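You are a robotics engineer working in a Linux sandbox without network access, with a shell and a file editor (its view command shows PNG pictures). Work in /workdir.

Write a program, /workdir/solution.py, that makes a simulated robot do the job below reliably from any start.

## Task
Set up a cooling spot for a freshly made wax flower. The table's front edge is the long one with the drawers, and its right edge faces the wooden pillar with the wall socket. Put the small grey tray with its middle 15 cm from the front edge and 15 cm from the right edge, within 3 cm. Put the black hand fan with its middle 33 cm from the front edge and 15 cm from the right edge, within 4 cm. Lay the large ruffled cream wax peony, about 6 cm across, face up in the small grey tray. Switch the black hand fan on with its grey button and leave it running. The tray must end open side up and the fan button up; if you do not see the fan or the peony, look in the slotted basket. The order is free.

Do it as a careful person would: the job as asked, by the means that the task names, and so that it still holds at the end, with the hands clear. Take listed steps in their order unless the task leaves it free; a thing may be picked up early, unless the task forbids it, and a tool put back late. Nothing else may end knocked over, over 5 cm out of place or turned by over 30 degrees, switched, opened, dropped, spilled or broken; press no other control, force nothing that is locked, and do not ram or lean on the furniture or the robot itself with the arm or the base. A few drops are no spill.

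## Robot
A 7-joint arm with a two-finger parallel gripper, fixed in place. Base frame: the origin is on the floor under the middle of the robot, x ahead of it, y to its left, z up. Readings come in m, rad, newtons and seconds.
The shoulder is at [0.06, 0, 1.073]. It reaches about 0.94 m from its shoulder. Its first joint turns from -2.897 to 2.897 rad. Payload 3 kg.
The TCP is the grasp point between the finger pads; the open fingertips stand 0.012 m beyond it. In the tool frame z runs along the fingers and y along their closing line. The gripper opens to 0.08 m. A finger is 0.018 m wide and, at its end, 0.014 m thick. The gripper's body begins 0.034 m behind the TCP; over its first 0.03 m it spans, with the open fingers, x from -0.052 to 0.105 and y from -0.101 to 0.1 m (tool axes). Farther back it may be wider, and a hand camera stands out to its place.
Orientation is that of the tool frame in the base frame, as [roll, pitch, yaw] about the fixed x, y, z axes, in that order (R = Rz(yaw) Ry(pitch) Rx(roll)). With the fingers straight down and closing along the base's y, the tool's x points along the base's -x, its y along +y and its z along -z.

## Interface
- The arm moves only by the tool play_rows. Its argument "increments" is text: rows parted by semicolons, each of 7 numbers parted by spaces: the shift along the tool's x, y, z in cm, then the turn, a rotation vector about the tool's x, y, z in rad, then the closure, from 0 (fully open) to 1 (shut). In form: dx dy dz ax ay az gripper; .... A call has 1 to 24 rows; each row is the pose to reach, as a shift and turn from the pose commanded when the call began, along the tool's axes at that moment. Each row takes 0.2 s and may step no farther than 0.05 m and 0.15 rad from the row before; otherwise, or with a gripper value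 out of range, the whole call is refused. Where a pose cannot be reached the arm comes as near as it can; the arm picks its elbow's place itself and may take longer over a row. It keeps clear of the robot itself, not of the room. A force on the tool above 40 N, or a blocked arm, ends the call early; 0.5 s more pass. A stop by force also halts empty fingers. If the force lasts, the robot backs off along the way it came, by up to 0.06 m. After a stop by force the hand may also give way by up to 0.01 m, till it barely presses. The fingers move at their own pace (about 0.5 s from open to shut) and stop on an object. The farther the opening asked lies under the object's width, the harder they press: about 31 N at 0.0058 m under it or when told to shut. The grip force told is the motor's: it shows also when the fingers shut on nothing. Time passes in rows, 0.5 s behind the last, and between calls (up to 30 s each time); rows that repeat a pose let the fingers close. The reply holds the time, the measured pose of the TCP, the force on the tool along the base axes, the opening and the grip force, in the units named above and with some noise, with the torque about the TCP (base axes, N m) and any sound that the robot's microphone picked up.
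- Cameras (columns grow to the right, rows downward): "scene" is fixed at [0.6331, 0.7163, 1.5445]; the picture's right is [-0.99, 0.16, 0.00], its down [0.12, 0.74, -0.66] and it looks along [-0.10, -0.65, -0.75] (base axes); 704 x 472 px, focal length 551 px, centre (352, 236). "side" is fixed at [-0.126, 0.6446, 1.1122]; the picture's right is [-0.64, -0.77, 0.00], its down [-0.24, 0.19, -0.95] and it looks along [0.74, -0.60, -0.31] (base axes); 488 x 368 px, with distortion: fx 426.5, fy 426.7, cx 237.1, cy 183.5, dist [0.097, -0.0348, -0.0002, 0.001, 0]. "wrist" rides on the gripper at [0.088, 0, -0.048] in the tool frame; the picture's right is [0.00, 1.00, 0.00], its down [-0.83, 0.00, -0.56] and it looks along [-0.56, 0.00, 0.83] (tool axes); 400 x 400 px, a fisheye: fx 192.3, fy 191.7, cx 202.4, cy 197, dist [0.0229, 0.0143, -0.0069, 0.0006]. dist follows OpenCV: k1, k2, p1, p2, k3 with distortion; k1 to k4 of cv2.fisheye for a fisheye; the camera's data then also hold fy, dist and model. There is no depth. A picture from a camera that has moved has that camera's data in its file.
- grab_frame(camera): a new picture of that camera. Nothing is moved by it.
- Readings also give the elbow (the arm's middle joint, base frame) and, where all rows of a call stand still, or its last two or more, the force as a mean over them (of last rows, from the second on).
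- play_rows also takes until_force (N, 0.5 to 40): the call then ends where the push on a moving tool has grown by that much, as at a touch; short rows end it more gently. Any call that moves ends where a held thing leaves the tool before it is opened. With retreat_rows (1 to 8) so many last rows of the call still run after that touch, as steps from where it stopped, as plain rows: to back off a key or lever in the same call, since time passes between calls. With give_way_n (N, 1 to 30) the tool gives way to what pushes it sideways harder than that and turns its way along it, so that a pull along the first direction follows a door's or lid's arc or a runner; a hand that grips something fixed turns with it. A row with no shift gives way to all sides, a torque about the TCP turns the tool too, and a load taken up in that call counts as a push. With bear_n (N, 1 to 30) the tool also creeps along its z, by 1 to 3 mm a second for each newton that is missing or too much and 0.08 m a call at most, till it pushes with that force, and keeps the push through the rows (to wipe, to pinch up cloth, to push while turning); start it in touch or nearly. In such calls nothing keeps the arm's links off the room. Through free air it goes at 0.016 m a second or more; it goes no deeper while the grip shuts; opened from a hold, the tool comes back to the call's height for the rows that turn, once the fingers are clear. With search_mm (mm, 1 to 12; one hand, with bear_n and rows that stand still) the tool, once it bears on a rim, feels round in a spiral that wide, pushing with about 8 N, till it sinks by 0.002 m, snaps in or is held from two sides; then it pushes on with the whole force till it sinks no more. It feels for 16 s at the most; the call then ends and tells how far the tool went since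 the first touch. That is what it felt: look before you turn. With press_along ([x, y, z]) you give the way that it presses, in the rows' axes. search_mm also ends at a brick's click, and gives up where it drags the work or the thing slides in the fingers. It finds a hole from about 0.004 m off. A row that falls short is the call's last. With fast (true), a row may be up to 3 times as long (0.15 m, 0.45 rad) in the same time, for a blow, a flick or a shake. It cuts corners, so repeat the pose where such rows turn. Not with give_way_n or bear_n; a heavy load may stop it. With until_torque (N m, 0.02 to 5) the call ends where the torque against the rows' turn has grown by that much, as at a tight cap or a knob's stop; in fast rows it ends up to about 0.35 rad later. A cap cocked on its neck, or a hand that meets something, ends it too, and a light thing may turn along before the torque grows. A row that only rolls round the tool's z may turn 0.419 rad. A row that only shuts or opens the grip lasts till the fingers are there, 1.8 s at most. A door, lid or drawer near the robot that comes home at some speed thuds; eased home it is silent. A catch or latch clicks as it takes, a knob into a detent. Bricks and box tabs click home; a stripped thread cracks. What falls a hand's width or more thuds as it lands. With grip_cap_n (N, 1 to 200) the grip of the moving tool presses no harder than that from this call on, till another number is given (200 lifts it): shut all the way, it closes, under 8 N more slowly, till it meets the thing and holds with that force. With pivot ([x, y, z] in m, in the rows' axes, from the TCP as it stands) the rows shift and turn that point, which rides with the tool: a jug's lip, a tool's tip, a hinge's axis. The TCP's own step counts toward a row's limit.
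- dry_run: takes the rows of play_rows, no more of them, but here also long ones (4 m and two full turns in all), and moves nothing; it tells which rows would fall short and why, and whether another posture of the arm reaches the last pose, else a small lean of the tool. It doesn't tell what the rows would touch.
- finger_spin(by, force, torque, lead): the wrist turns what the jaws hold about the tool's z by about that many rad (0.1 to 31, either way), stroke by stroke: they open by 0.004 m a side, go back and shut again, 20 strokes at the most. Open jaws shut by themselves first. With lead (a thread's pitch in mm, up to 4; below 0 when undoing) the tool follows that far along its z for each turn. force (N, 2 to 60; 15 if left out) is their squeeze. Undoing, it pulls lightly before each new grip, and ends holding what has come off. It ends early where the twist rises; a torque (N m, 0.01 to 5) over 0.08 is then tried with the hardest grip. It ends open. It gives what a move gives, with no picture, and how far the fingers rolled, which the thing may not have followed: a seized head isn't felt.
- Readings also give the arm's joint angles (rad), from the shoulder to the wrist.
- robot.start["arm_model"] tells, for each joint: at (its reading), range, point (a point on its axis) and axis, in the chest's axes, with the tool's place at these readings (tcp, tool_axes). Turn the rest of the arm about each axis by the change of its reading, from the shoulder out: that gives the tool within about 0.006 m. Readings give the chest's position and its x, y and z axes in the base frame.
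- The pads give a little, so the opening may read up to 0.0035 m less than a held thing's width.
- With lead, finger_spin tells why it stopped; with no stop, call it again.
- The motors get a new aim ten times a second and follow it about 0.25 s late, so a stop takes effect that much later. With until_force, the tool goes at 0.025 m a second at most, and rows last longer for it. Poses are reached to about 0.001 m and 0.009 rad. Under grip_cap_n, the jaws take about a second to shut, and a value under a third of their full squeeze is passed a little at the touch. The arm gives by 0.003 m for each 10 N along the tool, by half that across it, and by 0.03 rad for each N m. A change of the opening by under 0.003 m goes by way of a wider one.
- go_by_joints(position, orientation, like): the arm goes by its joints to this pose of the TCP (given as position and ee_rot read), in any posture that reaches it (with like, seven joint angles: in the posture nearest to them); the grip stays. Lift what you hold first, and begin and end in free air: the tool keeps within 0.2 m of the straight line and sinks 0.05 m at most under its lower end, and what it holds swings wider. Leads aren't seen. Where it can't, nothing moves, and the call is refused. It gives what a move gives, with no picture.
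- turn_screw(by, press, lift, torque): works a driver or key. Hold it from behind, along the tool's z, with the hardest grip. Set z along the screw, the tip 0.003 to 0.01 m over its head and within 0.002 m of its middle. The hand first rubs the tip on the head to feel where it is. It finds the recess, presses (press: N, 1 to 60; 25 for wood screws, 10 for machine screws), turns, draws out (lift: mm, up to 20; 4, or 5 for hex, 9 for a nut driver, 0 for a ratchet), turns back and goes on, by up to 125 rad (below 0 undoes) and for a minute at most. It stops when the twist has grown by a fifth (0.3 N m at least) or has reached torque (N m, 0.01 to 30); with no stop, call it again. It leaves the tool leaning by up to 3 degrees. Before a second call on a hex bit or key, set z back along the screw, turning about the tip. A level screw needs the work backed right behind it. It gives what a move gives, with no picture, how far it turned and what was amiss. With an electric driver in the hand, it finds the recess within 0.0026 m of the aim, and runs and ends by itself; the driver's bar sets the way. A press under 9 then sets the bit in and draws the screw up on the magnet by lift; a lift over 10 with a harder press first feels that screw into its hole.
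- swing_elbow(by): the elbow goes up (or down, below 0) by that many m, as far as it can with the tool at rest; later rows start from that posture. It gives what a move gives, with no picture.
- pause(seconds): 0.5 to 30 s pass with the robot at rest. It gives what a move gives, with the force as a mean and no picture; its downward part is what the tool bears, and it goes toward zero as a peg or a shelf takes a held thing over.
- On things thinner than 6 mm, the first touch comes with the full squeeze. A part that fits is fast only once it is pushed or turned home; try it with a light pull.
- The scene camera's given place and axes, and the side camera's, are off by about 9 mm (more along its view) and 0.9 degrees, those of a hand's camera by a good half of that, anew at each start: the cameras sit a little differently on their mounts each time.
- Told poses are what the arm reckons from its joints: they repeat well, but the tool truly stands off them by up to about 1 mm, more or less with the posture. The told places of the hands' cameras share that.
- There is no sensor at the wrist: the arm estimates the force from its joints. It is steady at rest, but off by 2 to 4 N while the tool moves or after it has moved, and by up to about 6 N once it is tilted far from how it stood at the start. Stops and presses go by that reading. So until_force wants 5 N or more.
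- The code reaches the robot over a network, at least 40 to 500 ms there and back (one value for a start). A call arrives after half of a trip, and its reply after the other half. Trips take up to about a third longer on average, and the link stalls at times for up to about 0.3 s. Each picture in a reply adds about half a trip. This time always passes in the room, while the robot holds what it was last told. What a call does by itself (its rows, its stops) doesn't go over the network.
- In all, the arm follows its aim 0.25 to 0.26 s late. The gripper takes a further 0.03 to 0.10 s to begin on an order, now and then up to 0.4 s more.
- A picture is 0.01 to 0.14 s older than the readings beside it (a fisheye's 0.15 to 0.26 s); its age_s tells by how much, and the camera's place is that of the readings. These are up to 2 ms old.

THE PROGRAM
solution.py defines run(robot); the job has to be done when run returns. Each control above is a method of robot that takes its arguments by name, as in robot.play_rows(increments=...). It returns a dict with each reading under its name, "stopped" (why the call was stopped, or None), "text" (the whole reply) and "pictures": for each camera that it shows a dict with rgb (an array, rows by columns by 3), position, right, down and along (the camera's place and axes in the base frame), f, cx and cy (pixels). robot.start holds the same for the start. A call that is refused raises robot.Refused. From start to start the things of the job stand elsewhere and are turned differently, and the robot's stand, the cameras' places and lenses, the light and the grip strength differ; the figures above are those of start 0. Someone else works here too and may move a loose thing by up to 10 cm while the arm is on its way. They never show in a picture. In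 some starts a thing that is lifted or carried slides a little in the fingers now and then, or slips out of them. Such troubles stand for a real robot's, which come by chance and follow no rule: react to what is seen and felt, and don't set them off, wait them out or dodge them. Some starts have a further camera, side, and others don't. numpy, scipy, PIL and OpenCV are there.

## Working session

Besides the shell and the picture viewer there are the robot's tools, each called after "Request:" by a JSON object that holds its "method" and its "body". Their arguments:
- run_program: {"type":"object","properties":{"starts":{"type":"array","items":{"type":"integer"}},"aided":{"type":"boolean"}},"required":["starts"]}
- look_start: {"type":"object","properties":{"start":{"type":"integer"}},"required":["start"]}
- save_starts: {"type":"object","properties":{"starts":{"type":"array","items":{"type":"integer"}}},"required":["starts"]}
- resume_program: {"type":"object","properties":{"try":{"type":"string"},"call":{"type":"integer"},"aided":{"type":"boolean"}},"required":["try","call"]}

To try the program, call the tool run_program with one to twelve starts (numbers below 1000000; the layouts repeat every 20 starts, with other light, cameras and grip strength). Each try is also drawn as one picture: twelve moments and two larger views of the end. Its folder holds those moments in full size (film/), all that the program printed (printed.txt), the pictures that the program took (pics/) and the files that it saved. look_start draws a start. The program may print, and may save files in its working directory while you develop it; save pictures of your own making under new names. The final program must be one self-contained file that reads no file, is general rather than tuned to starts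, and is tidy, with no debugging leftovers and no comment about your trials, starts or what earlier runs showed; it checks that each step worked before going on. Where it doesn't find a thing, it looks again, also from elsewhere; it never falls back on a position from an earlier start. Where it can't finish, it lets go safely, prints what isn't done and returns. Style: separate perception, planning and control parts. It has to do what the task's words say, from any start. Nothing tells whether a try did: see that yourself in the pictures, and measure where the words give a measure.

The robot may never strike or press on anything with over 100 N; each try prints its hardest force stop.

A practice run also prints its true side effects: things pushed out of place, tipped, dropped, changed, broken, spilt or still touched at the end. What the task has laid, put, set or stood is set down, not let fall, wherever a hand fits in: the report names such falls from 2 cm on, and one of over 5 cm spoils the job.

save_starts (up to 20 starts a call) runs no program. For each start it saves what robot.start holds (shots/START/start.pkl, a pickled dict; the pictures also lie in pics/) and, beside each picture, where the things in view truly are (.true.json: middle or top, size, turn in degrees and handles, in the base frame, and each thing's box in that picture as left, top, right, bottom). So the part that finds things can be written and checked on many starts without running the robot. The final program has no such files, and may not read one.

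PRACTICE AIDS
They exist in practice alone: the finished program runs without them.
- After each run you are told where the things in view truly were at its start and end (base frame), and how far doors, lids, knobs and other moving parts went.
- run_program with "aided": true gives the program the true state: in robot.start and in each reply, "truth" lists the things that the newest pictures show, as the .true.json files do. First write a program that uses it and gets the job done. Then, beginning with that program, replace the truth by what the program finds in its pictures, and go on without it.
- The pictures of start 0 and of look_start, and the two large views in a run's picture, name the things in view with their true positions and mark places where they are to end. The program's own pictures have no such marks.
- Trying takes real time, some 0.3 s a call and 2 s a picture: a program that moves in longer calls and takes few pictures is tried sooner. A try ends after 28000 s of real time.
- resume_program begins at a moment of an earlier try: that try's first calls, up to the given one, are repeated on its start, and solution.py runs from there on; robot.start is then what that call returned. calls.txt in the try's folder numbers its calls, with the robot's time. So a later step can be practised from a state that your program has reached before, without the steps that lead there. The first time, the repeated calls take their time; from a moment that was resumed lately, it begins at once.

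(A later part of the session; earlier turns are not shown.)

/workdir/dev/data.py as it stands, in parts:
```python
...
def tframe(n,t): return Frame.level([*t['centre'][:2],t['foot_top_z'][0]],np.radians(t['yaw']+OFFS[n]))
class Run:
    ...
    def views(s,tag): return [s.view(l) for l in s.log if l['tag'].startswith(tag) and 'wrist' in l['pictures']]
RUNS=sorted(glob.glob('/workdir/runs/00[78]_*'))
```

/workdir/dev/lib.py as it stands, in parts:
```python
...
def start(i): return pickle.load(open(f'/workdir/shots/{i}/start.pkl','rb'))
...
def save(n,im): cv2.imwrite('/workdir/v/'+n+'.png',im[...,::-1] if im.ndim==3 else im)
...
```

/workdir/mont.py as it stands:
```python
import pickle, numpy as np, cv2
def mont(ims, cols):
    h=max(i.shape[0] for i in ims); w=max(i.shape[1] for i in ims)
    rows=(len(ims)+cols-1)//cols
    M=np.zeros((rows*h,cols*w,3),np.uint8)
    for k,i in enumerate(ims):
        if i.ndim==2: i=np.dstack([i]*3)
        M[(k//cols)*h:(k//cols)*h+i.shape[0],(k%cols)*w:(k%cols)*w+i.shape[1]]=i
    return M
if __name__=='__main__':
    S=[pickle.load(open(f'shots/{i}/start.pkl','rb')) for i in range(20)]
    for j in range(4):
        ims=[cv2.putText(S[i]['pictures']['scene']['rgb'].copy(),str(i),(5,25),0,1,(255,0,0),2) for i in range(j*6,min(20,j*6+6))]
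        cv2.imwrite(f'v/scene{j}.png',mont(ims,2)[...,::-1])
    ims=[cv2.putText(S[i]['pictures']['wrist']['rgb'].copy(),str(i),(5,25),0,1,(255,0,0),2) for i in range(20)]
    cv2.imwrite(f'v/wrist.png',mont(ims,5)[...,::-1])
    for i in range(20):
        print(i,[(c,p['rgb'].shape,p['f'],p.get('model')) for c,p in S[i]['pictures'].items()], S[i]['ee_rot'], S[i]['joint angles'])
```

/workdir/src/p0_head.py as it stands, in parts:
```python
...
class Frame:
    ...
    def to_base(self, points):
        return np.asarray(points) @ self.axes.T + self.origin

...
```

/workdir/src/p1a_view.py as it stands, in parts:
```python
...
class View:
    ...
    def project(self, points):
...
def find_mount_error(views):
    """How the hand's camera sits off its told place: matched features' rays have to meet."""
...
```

```bash
cd /workdir && cat dev/aided_job.py dev/data.py dev/lib.py
```

```text
import pickle, time
np.set_printoptions(precision=3,suppress=True,linewidth=200)
NAMES={'small weighing tray':'tray','black hand fan':'fan','large wax peony':'peony','slotted basket':'basket'}
OFFS={'tray':90,'fan':180,'peony':0,'basket':0}
class Job:
    def __init__(s,robot):
        s.robot=robot; s.arm=Arm(robot); s.log=[]; s.T={}
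        t=[x for x in robot.start['truth'] if x['name']=='white desk top'][0]
        s.world=World(Frame.level(t['top'],np.radians(t['yaw']+90))@Frame.level([-.21,-.19,0]))
        s.plan=Planner(s.world,Reach(robot.start)); s.up(robot.start); s.load=None
        s.world.things['basket']=s.world.table@Frame.level([0.501,0.152,0],np.pi/2)
        play=s.arm._play
        def logged(poses,**k):
            r=play(poses,**k); l=s.arm.reading
            print('  %.1f'%l['time_s'],poses[-1],'err',(np.array(l['position'])-poses[-1][:3])*1000,l['force'],l['finger_gap'],l['grasp_force'],l['joint angles'],l.get('heard',''),(r or '')[:150]); return r
        s.arm._play=logged
    def up(s,r):
        for t in r['truth']:
            if t['name'] in NAMES and 'centre' in t:
                n=NAMES[t['name']]
                if n in s.T and (np.linalg.norm(np.subtract(s.T[n]['centre'],t['centre']))>0.003): print('TRUTH',n,s.T[n]['centre'],'->',t['centre'],t['yaw'],t['tilt'])
                s.T[n]=t
                s.world.things[n]=Frame.level([*t['centre'][:2],t['foot_top_z'][0]],np.radians(t['yaw']+OFFS[n]))
    def snap(s,tag,cam='wrist'):
        r=s.robot.grab_frame(camera=cam); r['reading']={k:v for k,v in s.arm.reading.items() if k not in('truth','pictures')}; r['tag']=tag; s.log.append(r); s.up(r); r['T']=dict(s.T)
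    def go(s,pose,**k):
        s.arm.move(*s.plan.route(s.arm.pose,pose,s.arm.gap,s.load),**k)
    def locate(s,n):
        for aside in (0.04,-0.04):
            s.go(s.plan.view(s.world.things[n].origin+0.02*UP,s.arm.pose,aside),settle=2); s.snap('look '+n)
    def bring(s,n,goal):
        arm=s.arm; print('==',n)
        s.locate(n)
        if level_distance(s.world.things[n].origin,goal())<0.012: return True
        g=s.plan.grip(n,arm.pose); th=s.world.things[n]
        arm.asked_gap=g.gap
        s.go(g.way[0],settle=2); s.snap('hover '+n)
        if level_distance(th.origin,s.world.things[n].origin)>0.003: return
        arm.move(g.way[1],step=0.015)
        if arm.feel(*g.way[2:]): arm.move(shifted(arm.pose,0.06*UP),step=0.01); return
        arm.set_gap(0,g.squeeze); s.snap('grip '+n)
        if not g.holds(arm.gap): arm.set_gap(g.gap); arm.move(shifted(arm.pose,0.06*UP),step=0.01); return
        held=arm.tool.inverse()@s.world.things[n]; del s.world.things[n]
        lift=max(0.02,0.76+0.085-th.origin[2]) if s.world.in_basket(th.origin) else 0.02
        try:
            s.load=held.to_base(SHAPES[n])
            arm.move(shifted(arm.pose,lift*UP),step=0.008)
            p=s.plan.set_down(n,held,goal(),arm.pose)
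            s.go(shifted(p,0.018*UP),step=0.025,settle=2); s.snap('held '+n); s.world.things.pop(n,None)
            arm.feel(shifted(p,-0.004*UP),step=0.0012,force=5)
        except Trouble as e: print('TROUBLE',e); s.snap('lost '+n); s.snap('lost '+n,'scene')
        s.load=None
        arm.set_gap(g.gap if n!='peony' else 0.055)
        arm.move(shifted(arm.pose,0.07*UP),step=0.015); s.snap('after '+n)
    def run(s):
        T=s.world.table; arm=s.arm
        for x,y,z,yaw,lean in ((.16,.14,.24,0,0),(.24,.12,.2,1.3,0.15),(.22,.16,.22,2.7,0),(.38,.15,.2,3.14,-0.4)):
            s.go(s.plan.pose_at(T.to_base([x,y,z]),T.yaw+yaw,lean),settle=2); s.snap('survey')
        for n,goal in (('tray',lambda:T.to_base(TRAY_GOAL)),('fan',lambda:T.to_base(FAN_GOAL)),('peony',lambda:s.world.things['tray'].origin+0.003*UP)):
            for k in range(4):
                if s.bring(n,goal): break
        s.locate('fan')
        p=s.plan.press(arm.pose); arm.set_gap(0)
        s.go(shifted(p,0.06*UP),settle=2); s.snap('hover button')
        arm.move(shifted(p,0.008*UP),step=0.015); arm.feel(shifted(p,-0.006*UP),step=0.001,force=7); arm.move(shifted(p,0.1*UP),step=0.02)
        s.snap('end','scene')
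def run(robot):
    import io,contextlib
    with open('out.txt','w') as f, contextlib.redirect_stdout(f):
        j=Job(robot)
        try: j.run()
        except Trouble as e: print('FAILED',e)
        finally: pickle.dump(dict(start=robot.start,log=j.log),open('log.pkl','wb'))
import glob,os,pickle,time
from lib import start,truth,table_frame,save,mont
import numpy as np
exec(''.join(open(f).read() for f in sorted(glob.glob('/workdir/src/p[012]*.py'))))
np.set_printoptions(precision=1,suppress=True,linewidth=200)
def toolof(r): return Frame(r['position'],Rotation.from_euler('xyz',r['ee_rot']).as_matrix())
OFFS={'tray':90,'fan':180,'peony':0,'basket':0}
def tframe(n,t): return Frame.level([*t['centre'][:2],t['foot_top_z'][0]],np.radians(t['yaw']+OFFS[n]))
class Run:
    def __init__(s,d,cal=True):
        if not d.startswith('/'): d='/workdir/runs/'+d
        s.d=d; s.name=d.split('/')[-1]; L=pickle.load(open(d+'/log.pkl','rb')); s.start=L['start']; s.log=L['log']
        s.n=int(d.split('start')[-1]); s.table=Frame(*table_frame(truth(s.n%20))); s.err=np.zeros(6)
        if cal:
            f=f'/workdir/dev/cal/{s.n}.npy'
            if not os.path.exists(f): np.save(f,find_mount_error(s.views('survey'))[0])
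            s.err=np.load(f)
    def view(s,l):
        v=View(l['pictures']['wrist'],toolof(l['reading']),l['reading']['finger_gap']).corrected(s.err); v.T=l.get('T'); v.tag=l['tag']; v.truth=l.get('truth'); v.tool=toolof(l['reading']); return v
    def views(s,tag): return [s.view(l) for l in s.log if l['tag'].startswith(tag) and 'wrist' in l['pictures']]
RUNS=sorted(glob.glob('/workdir/runs/00[78]_*'))
import sys; sys.path.insert(0,'/workdir')
import pickle, json, numpy as np, cv2
from mont import mont
from scipy.spatial.transform import Rotation as Rot
from scipy.optimize import least_squares
np.set_printoptions(precision=4,suppress=True,linewidth=160)
class Cam:
    def __init__(s,p):
        s.rgb=p['rgb']; s.p=np.array(p['position'],float)
        R=np.array([p['right'],p['down'],p['along']],float).T
        s.R=Rot.from_matrix(R).as_matrix()
        s.f=np.array([p['f'],p.get('fy',p['f'])]); s.c=np.array([p['cx'],p['cy']]); s.model=p.get('model'); s.k=np.array(p.get('dist',[0]*5))
    def adj(s,d):
        import copy
        o=copy.copy(s); o.p=s.p+s.R@d[:3]; o.R=s.R@Rot.from_rotvec(d[3:6]).as_matrix(); return o
    def proj(s,P):
        q=(np.asarray(P)-s.p)@s.R
        if s.model=='fisheye':
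            r=np.hypot(q[...,0],q[...,1])+1e-12; t=np.arctan2(r,q[...,2]); k=s.k
            d=t*(1+k[0]*t**2+k[1]*t**4+k[2]*t**6+k[3]*t**8)
            return q[...,:2]*(d/r)[...,None]*s.f+s.c
        x=q[...,:2]/q[...,2:]; r2=(x**2).sum(-1,keepdims=True)
        return x*(1+s.k[0]*r2+s.k[1]*r2**2)*s.f+s.c
    def ray(s,uv):
        x=(np.asarray(uv,float)-s.c)/s.f; d=np.linalg.norm(x,axis=-1,keepdims=True)+1e-12; k=s.k; t=d.copy()
        if s.model=='fisheye':
            for _ in range(10): t=d/(1+k[0]*t**2+k[1]*t**4+k[2]*t**6+k[3]*t**8)
        else:
            for _ in range(10): t=d/(1+k[0]*t**2+k[1]*t**4)
            t=np.arctan(t)
        return np.concatenate([x/d*np.sin(t),np.cos(t)],-1)@s.R.T
    def onz(s,uv,z):
        r=s.ray(uv); return s.p+r*((z-s.p[2])/r[...,2:])
    def ortho(s,z,x0,x1,y0,y1,res):
        X,Y=np.meshgrid(np.arange(x1,x0,-res),np.arange(y1,y0,-res),indexing='ij')
        uv=s.proj(np.dstack([X,Y,np.full_like(X,z)])).astype(np.float32)
        return cv2.remap(s.rgb,uv[...,0],uv[...,1],cv2.INTER_CUBIC)
def start(i): return pickle.load(open(f'/workdir/shots/{i}/start.pkl','rb'))
def truth(i): return json.load(open(f'/workdir/shots/{i}/pics/000_scene.true.json'))['things']
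def table_frame(th):
    t=[x for x in th if x['name']=='white desk top'][0]; a=np.radians(t['yaw']+90)
    R=Rot.from_euler('z',a).as_matrix(); return np.array(t['top'])-R@[0.21,0.19,0],R
def pose(r): return np.array(r['position']), Rot.from_euler('xyz', r['ee_rot']).as_matrix()
def save(n,im): cv2.imwrite('/workdir/v/'+n+'.png',im[...,::-1] if im.ndim==3 else im)
def tri(Ps,Ds):
    A=sum(np.eye(3)-np.outer(d,d) for d in Ds); b=sum((np.eye(3)-np.outer(d,d))@p for p,d in zip(Ps,Ds)); return np.linalg.solve(A,b)
```

```bash
cd /workdir && cat mont.py && cd dev && cat > s1.py <<'E'
from data import *
ims=[]
for i in (0,1,2,5,8,9):
    s=start(i); ims.append(s['pictures']['scene']['rgb'])
    print(i,list(s['pictures']),s['pictures']['scene']['rgb'].shape)
save('a',mont(ims,3))
E
python3 s1.py
```

```text
import pickle, numpy as np, cv2
def mont(ims, cols):
    h=max(i.shape[0] for i in ims); w=max(i.shape[1] for i in ims)
    rows=(len(ims)+cols-1)//cols
    M=np.zeros((rows*h,cols*w,3),np.uint8)
    for k,i in enumerate(ims):
        if i.ndim==2: i=np.dstack([i]*3)
        M[(k//cols)*h:(k//cols)*h+i.shape[0],(k%cols)*w:(k%cols)*w+i.shape[1]]=i
    return M
if __name__=='__main__':
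    S=[pickle.load(open(f'shots/{i}/start.pkl','rb')) for i in range(20)]
    for j in range(4):
        ims=[cv2.putText(S[i]['pictures']['scene']['rgb'].copy(),str(i),(5,25),0,1,(255,0,0),2) for i in range(j*6,min(20,j*6+6))]
        cv2.imwrite(f'v/scene{j}.png',mont(ims,2)[...,::-1])
    ims=[cv2.putText(S[i]['pictures']['wrist']['rgb'].copy(),str(i),(5,25),0,1,(255,0,0),2) for i in range(20)]
    cv2.imwrite(f'v/wrist.png',mont(ims,5)[...,::-1])
    for i in range(20):
        print(i,[(c,p['rgb'].shape,p['f'],p.get('model')) for c,p in S[i]['pictures'].items()], S[i]['ee_rot'], S[i]['joint angles'])
0 ['scene', 'wrist', 'side'] (472, 704, 3)
1 ['scene', 'wrist', 'side'] (472, 704, 3)
2 ['scene', 'wrist', 'side'] (472, 704, 3)
5 ['scene', 'wrist', 'side'] (472, 704, 3)
8 ['scene', 'wrist', 'side'] (472, 704, 3)
9 ['scene', 'wrist', 'side'] (472, 704, 3)
```

View /workdir/v/a.png

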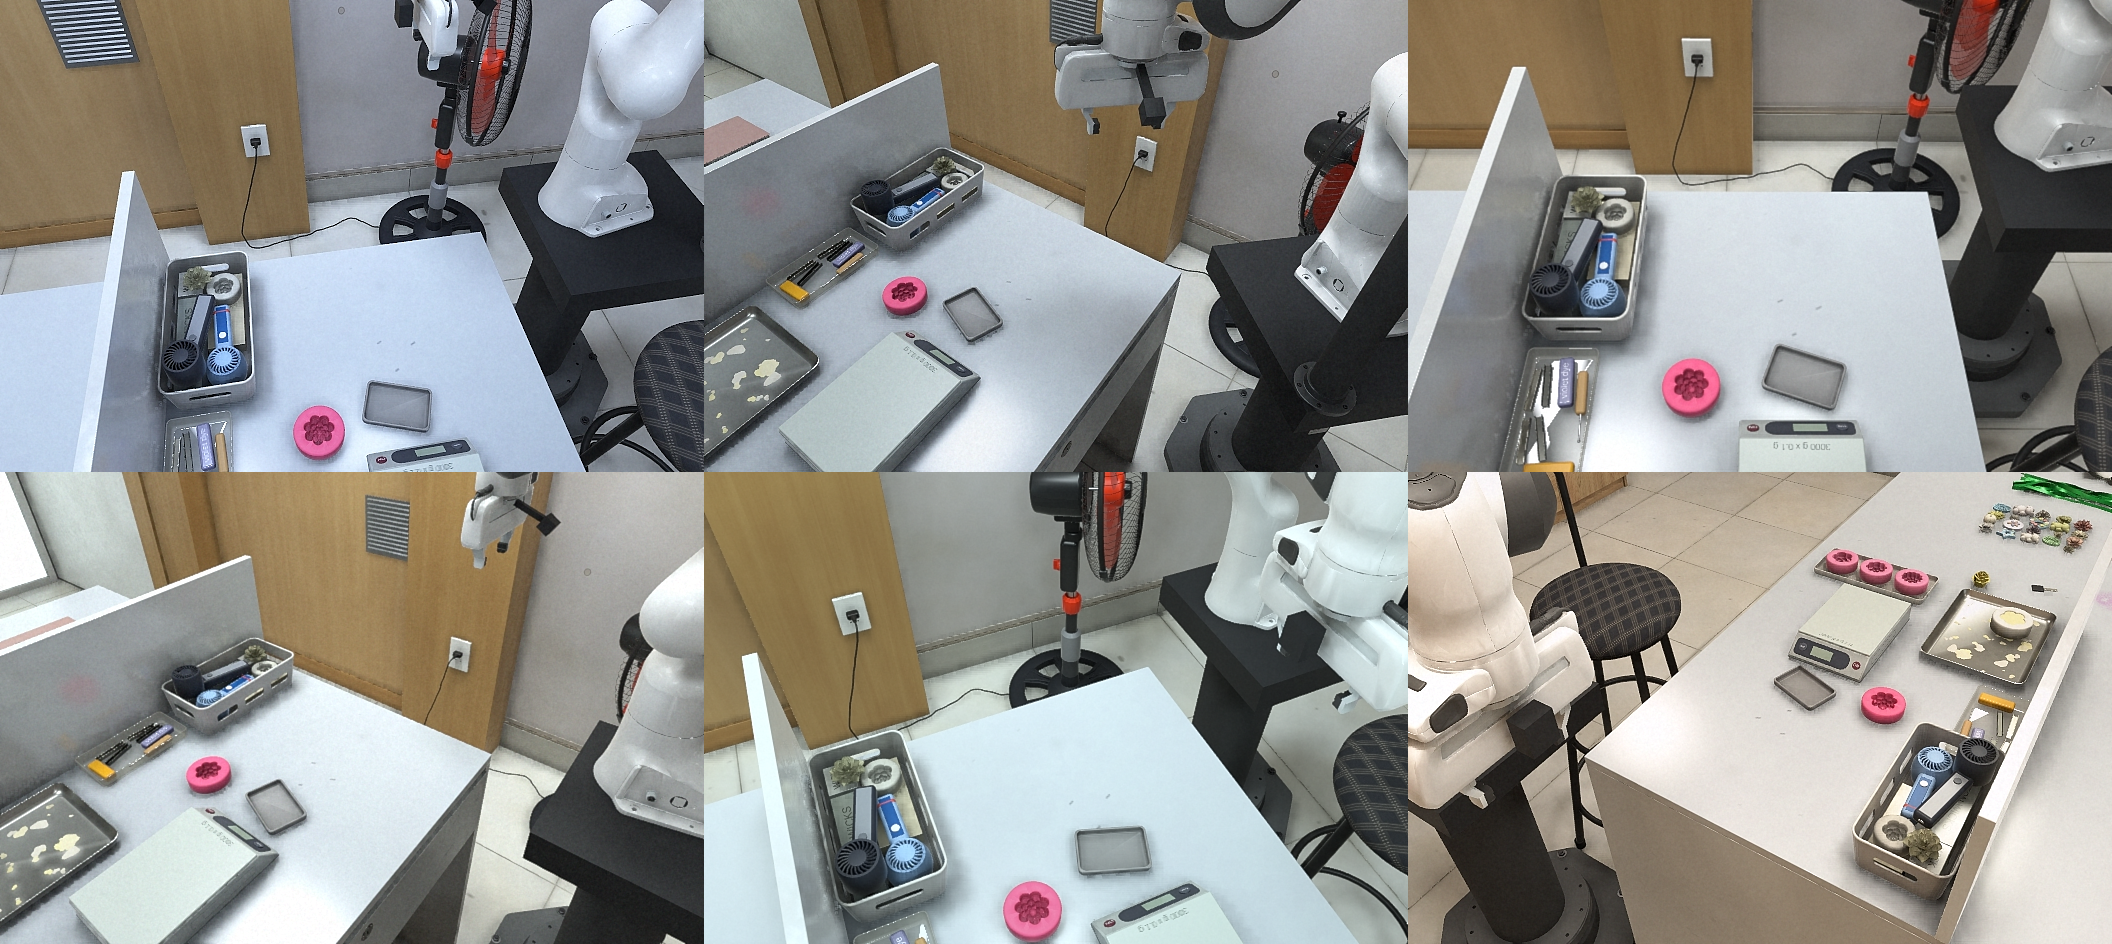

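View /workdir/v/wrist.png

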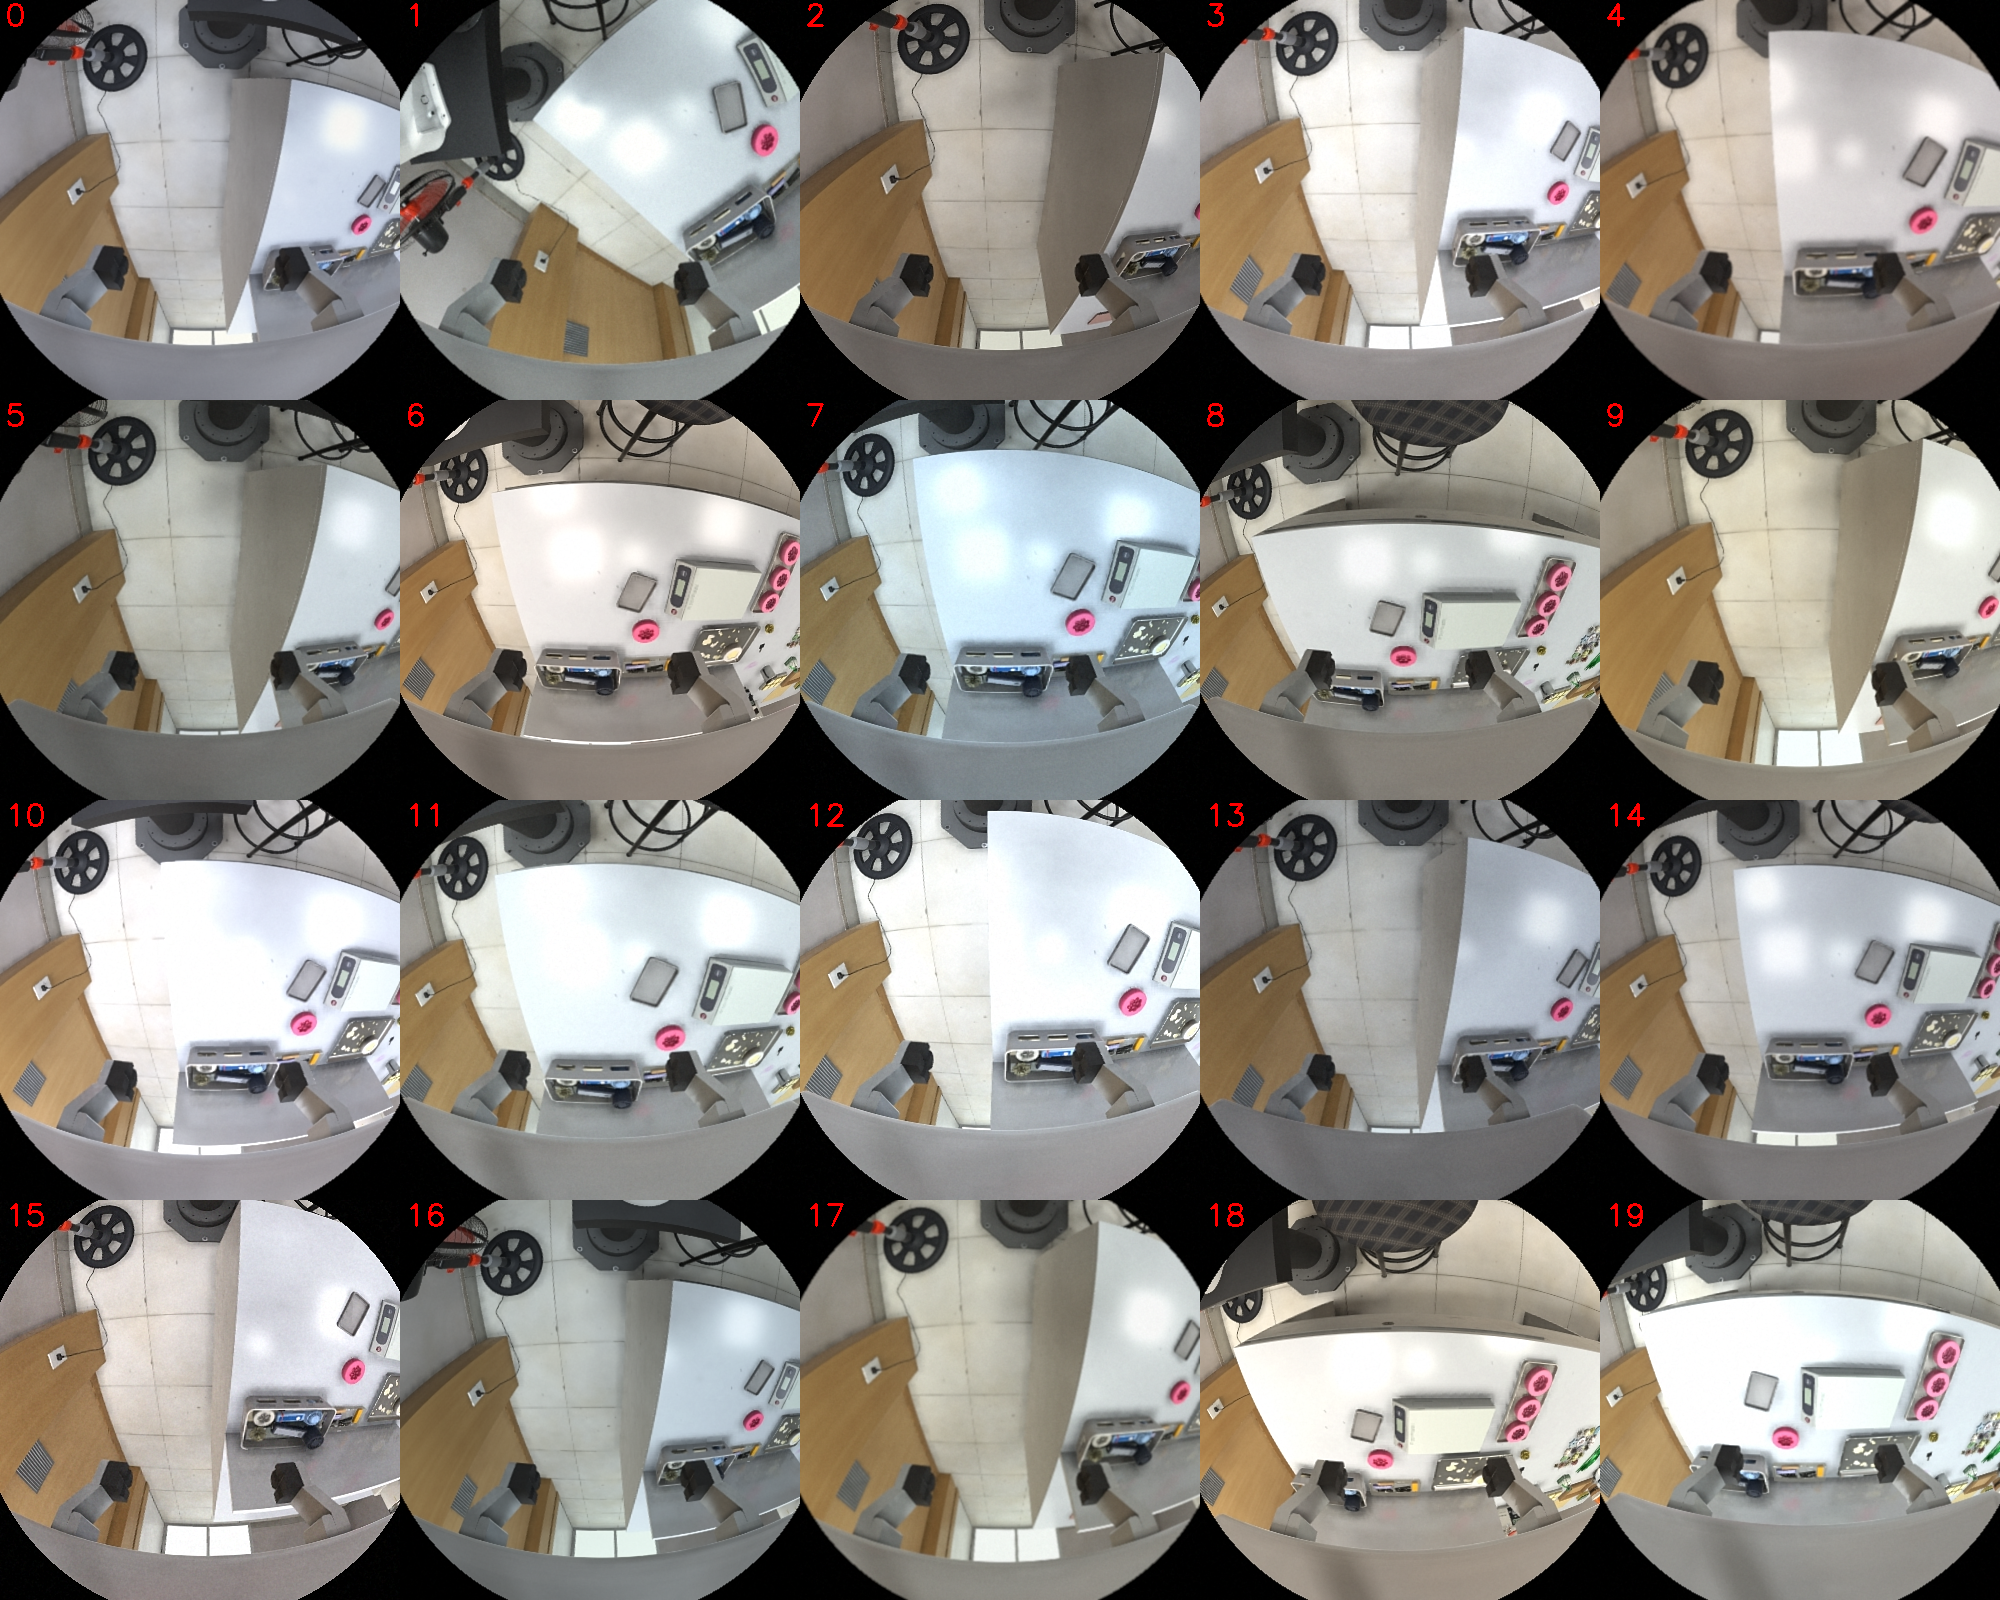

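```bash
cd /workdir/dev && cat > s2.py <<'E'
from data import *
ims=[]
for d in ('008_start2','008_start6','008_start10'):
    r=Run(d,cal=False)
    print([l['tag'] for l in r.log])
    vs=r.views('survey')[2:]+r.views('look tray')[:1]+r.views('look fan')[:1]+r.views('look peony')[:1]
    ims+=[v.rgb for v in vs]
save('a',mont(ims,5))
E
python3 s2.py
```

```text
['survey', 'survey', 'survey', 'survey', 'look tray', 'look tray', 'hover tray', 'grip tray', 'held tray', 'after tray', 'look tray', 'look tray', 'look fan', 'look fan', 'hover fan', 'grip fan', 'held fan', 'after fan', 'look fan', 'look fan', 'look peony', 'look peony', 'hover peony', 'grip peony', 'held peony', 'after peony', 'look peony', 'look peony', 'look fan', 'look fan', 'hover button', 'end']
['survey', 'survey', 'survey', 'survey', 'look tray', 'look tray', 'hover tray', 'grip tray', 'held tray', 'after tray', 'look tray', 'look tray', 'look fan', 'look fan', 'hover fan', 'grip fan', 'held fan', 'after fan', 'look fan', 'look fan', 'look peony', 'look peony', 'hover peony', 'grip peony', 'held peony', 'after peony', 'look peony', 'look peony', 'look fan', 'look fan', 'hover button', 'end']
['survey', 'survey', 'survey', 'survey', 'look tray', 'look tray', 'hover tray', 'grip tray', 'held tray', 'after tray', 'look tray', 'look tray', 'look fan', 'look fan', 'hover fan', 'grip fan', 'held fan', 'after fan', 'look fan', 'look fan', 'look peony', 'look peony', 'hover peony', 'grip peony', 'held peony', 'after peony', 'look peony', 'look peony', 'look fan', 'look fan', 'hover button', 'end']
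```

View /workdir/v/a.png

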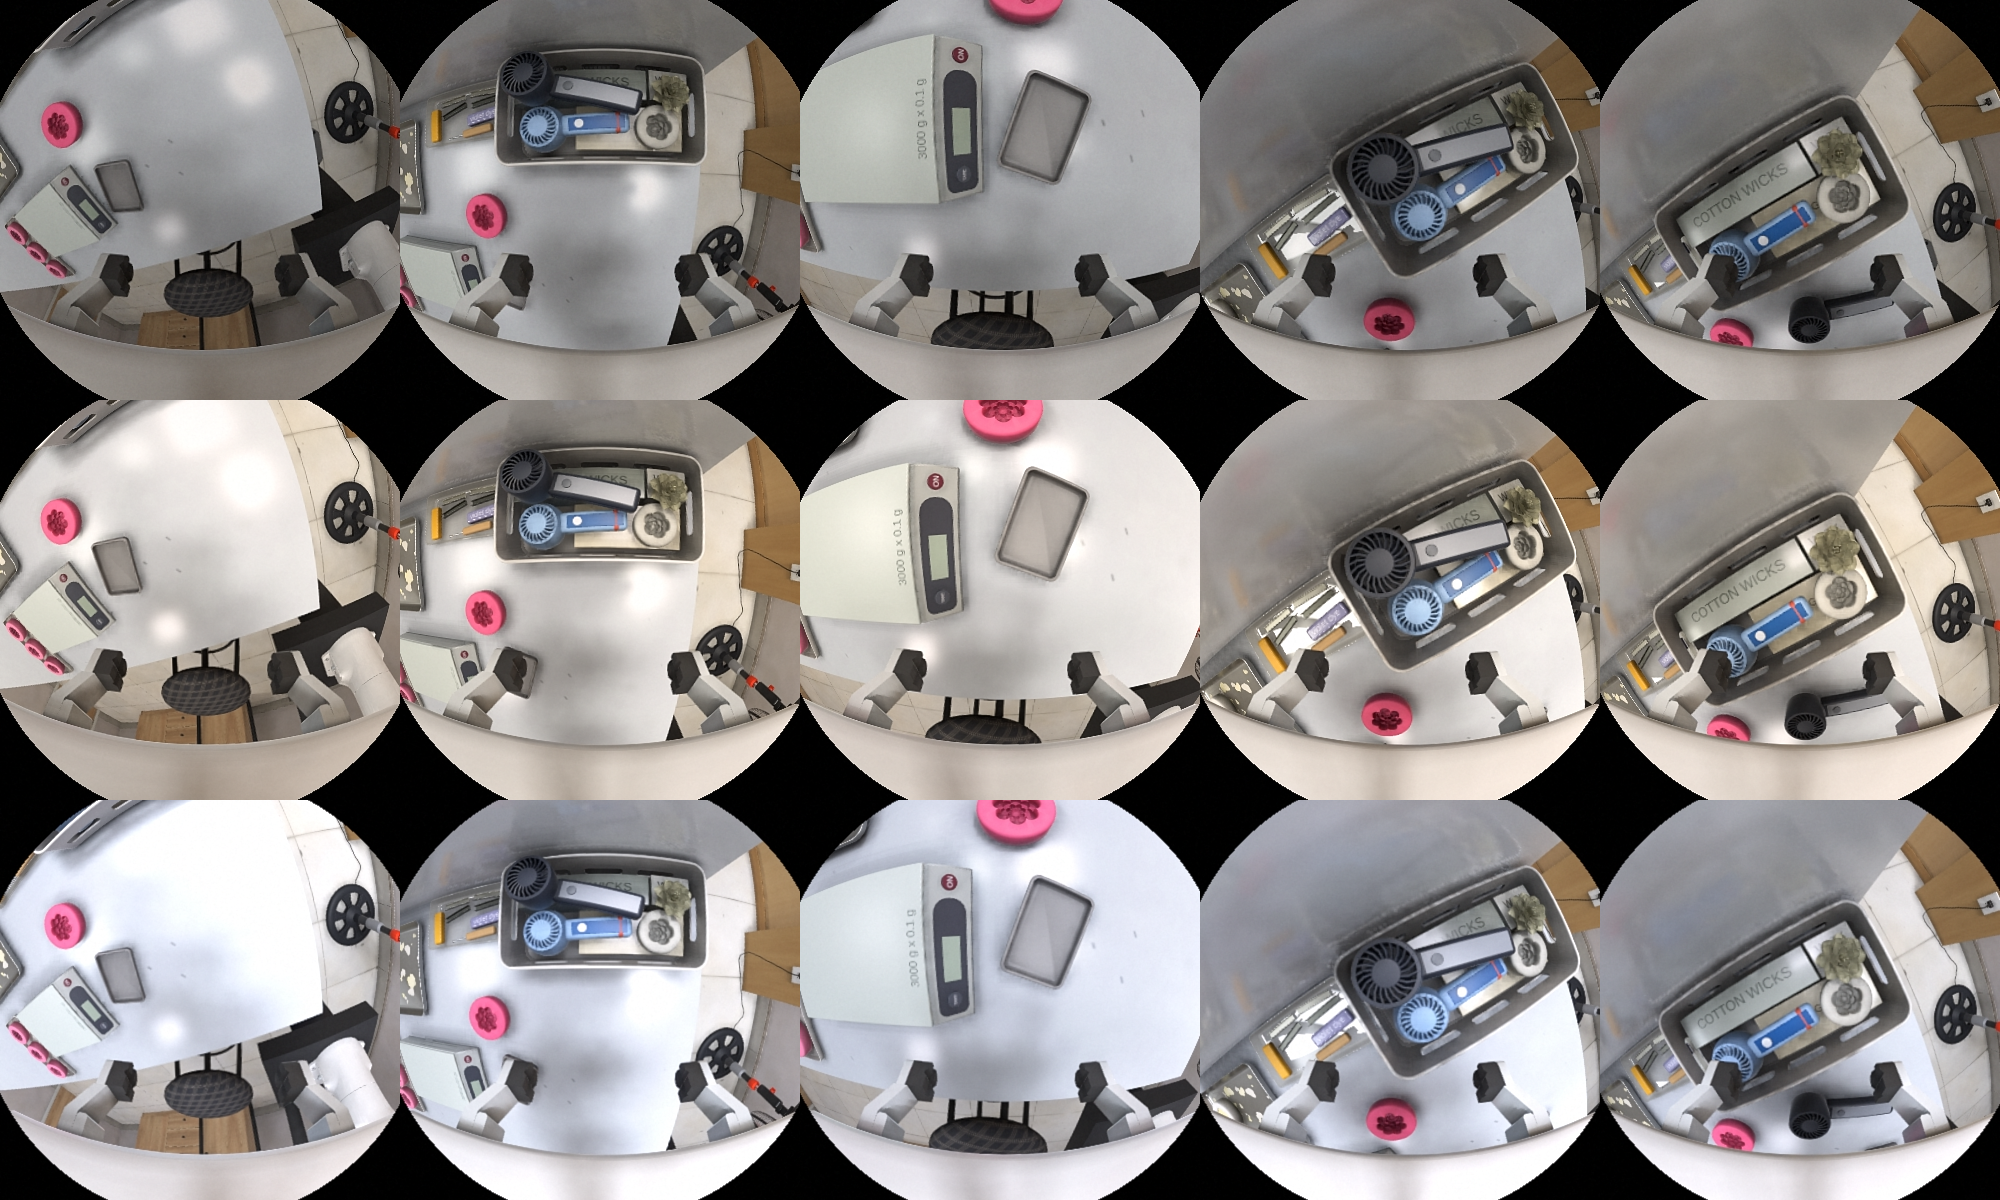

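```bash
cd /workdir/dev && cat > s3.py <<'E'
from data import *
for d in RUNS:
    r=Run(d,cal=False); t=time.time()
    vs=r.views('survey')+r.views('look tray')[:2]+r.views('look fan')[:2]+r.views('hover fan')[:1]+r.views('look peony')[:2]+r.views('hover peony')[:1]+r.views('grip peony')[:1]+r.views('grip fan')[:1]+r.views('after fan')[-1:]
    e,n=find_mount_error(vs); np.save(f'cal/{r.n}.npy',e); print(r.name,e*1000,n,round(time.time()-t,1))
E
python3 s3.py
cat >> data.py <<'E'
def ortho(v,F,z,hx,hy,res=0.00025,x0=0,img=None):
    X,Y=np.meshgrid(np.arange(-hx,hx,res)+x0,np.arange(hy,-hy,-res))
    uv=v.project(F.to_base(np.dstack([X,Y,np.full_like(X,z)]))).astype(np.float32)
    return cv2.remap(v.rgb if img is None else img,uv,None,cv2.INTER_CUBIC)
E
cat > s4.py <<'E'
from data import *
A={k:[] for k in 'abcd'}
for d in RUNS:
    r=Run(d)
    for v in r.views('look fan')+r.views('hover button'):
        if v.T['fan']['tilt']>1: continue
        F=tframe('fan',v.T['fan']); A['a'].append(ortho(v,F,0.021,0.09,0.04)); A['b'].append(ortho(v,F,0.047,0.09,0.04))
    for v in r.views('look tray'):
        F=tframe('tray',v.T['tray']); A['c'].append(ortho(v,F,0.0115,0.09,0.04))
    for v in r.views('look peony')[:2]:
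        F=tframe('peony',v.T['peony']); A['d'].append(ortho(v,F,0.012,0.09,0.04))
ims=[]
for k in A:
    m=np.mean(A[k],0); m=(255*(m/255)**0.6).astype(np.uint8); m[::40,::4]=(255,0,0); m[::4,::40]=(255,0,0); ims.append(m)
save('a',mont(ims,2))
E
python3 s4.py
```

```text
007_start0 [ 0.5  9.3  4.1  0.1  1.4 -5.6] 864 2.0
007_start1 [ 2.1 -0.3  6.8  4.  -7.2 -9.2] 433 1.2
008_start10 [-1.9 -3.   0.6  1.2 -3.2 -8.1] 690 2.0
008_start2 [-1.1  1.   2.9 -1.3  2.5 -3.3] 532 2.2
008_start3 [ 3.5  0.7  1.7 -5.6  7.1  0.2] 776 2.1
008_start4 [ 0.2  3.6 -0.2  7.5 -1.9 -5.4] 701 2.1
008_start5 [  0.4   0.4  -6.3  -1.3 -10.5   2.6] 758 2.0
008_start6 [ 2.9  2.7  0.7 -9.5  1.1 -8.3] 569 1.9
008_start7 [ 3.7  0.8 -3.1  9.  -4.   2.9] 694 2.1
008_start8 [ 1.4  1.6 -7.9  2.8  3.3 -0.2] 731 1.9
```

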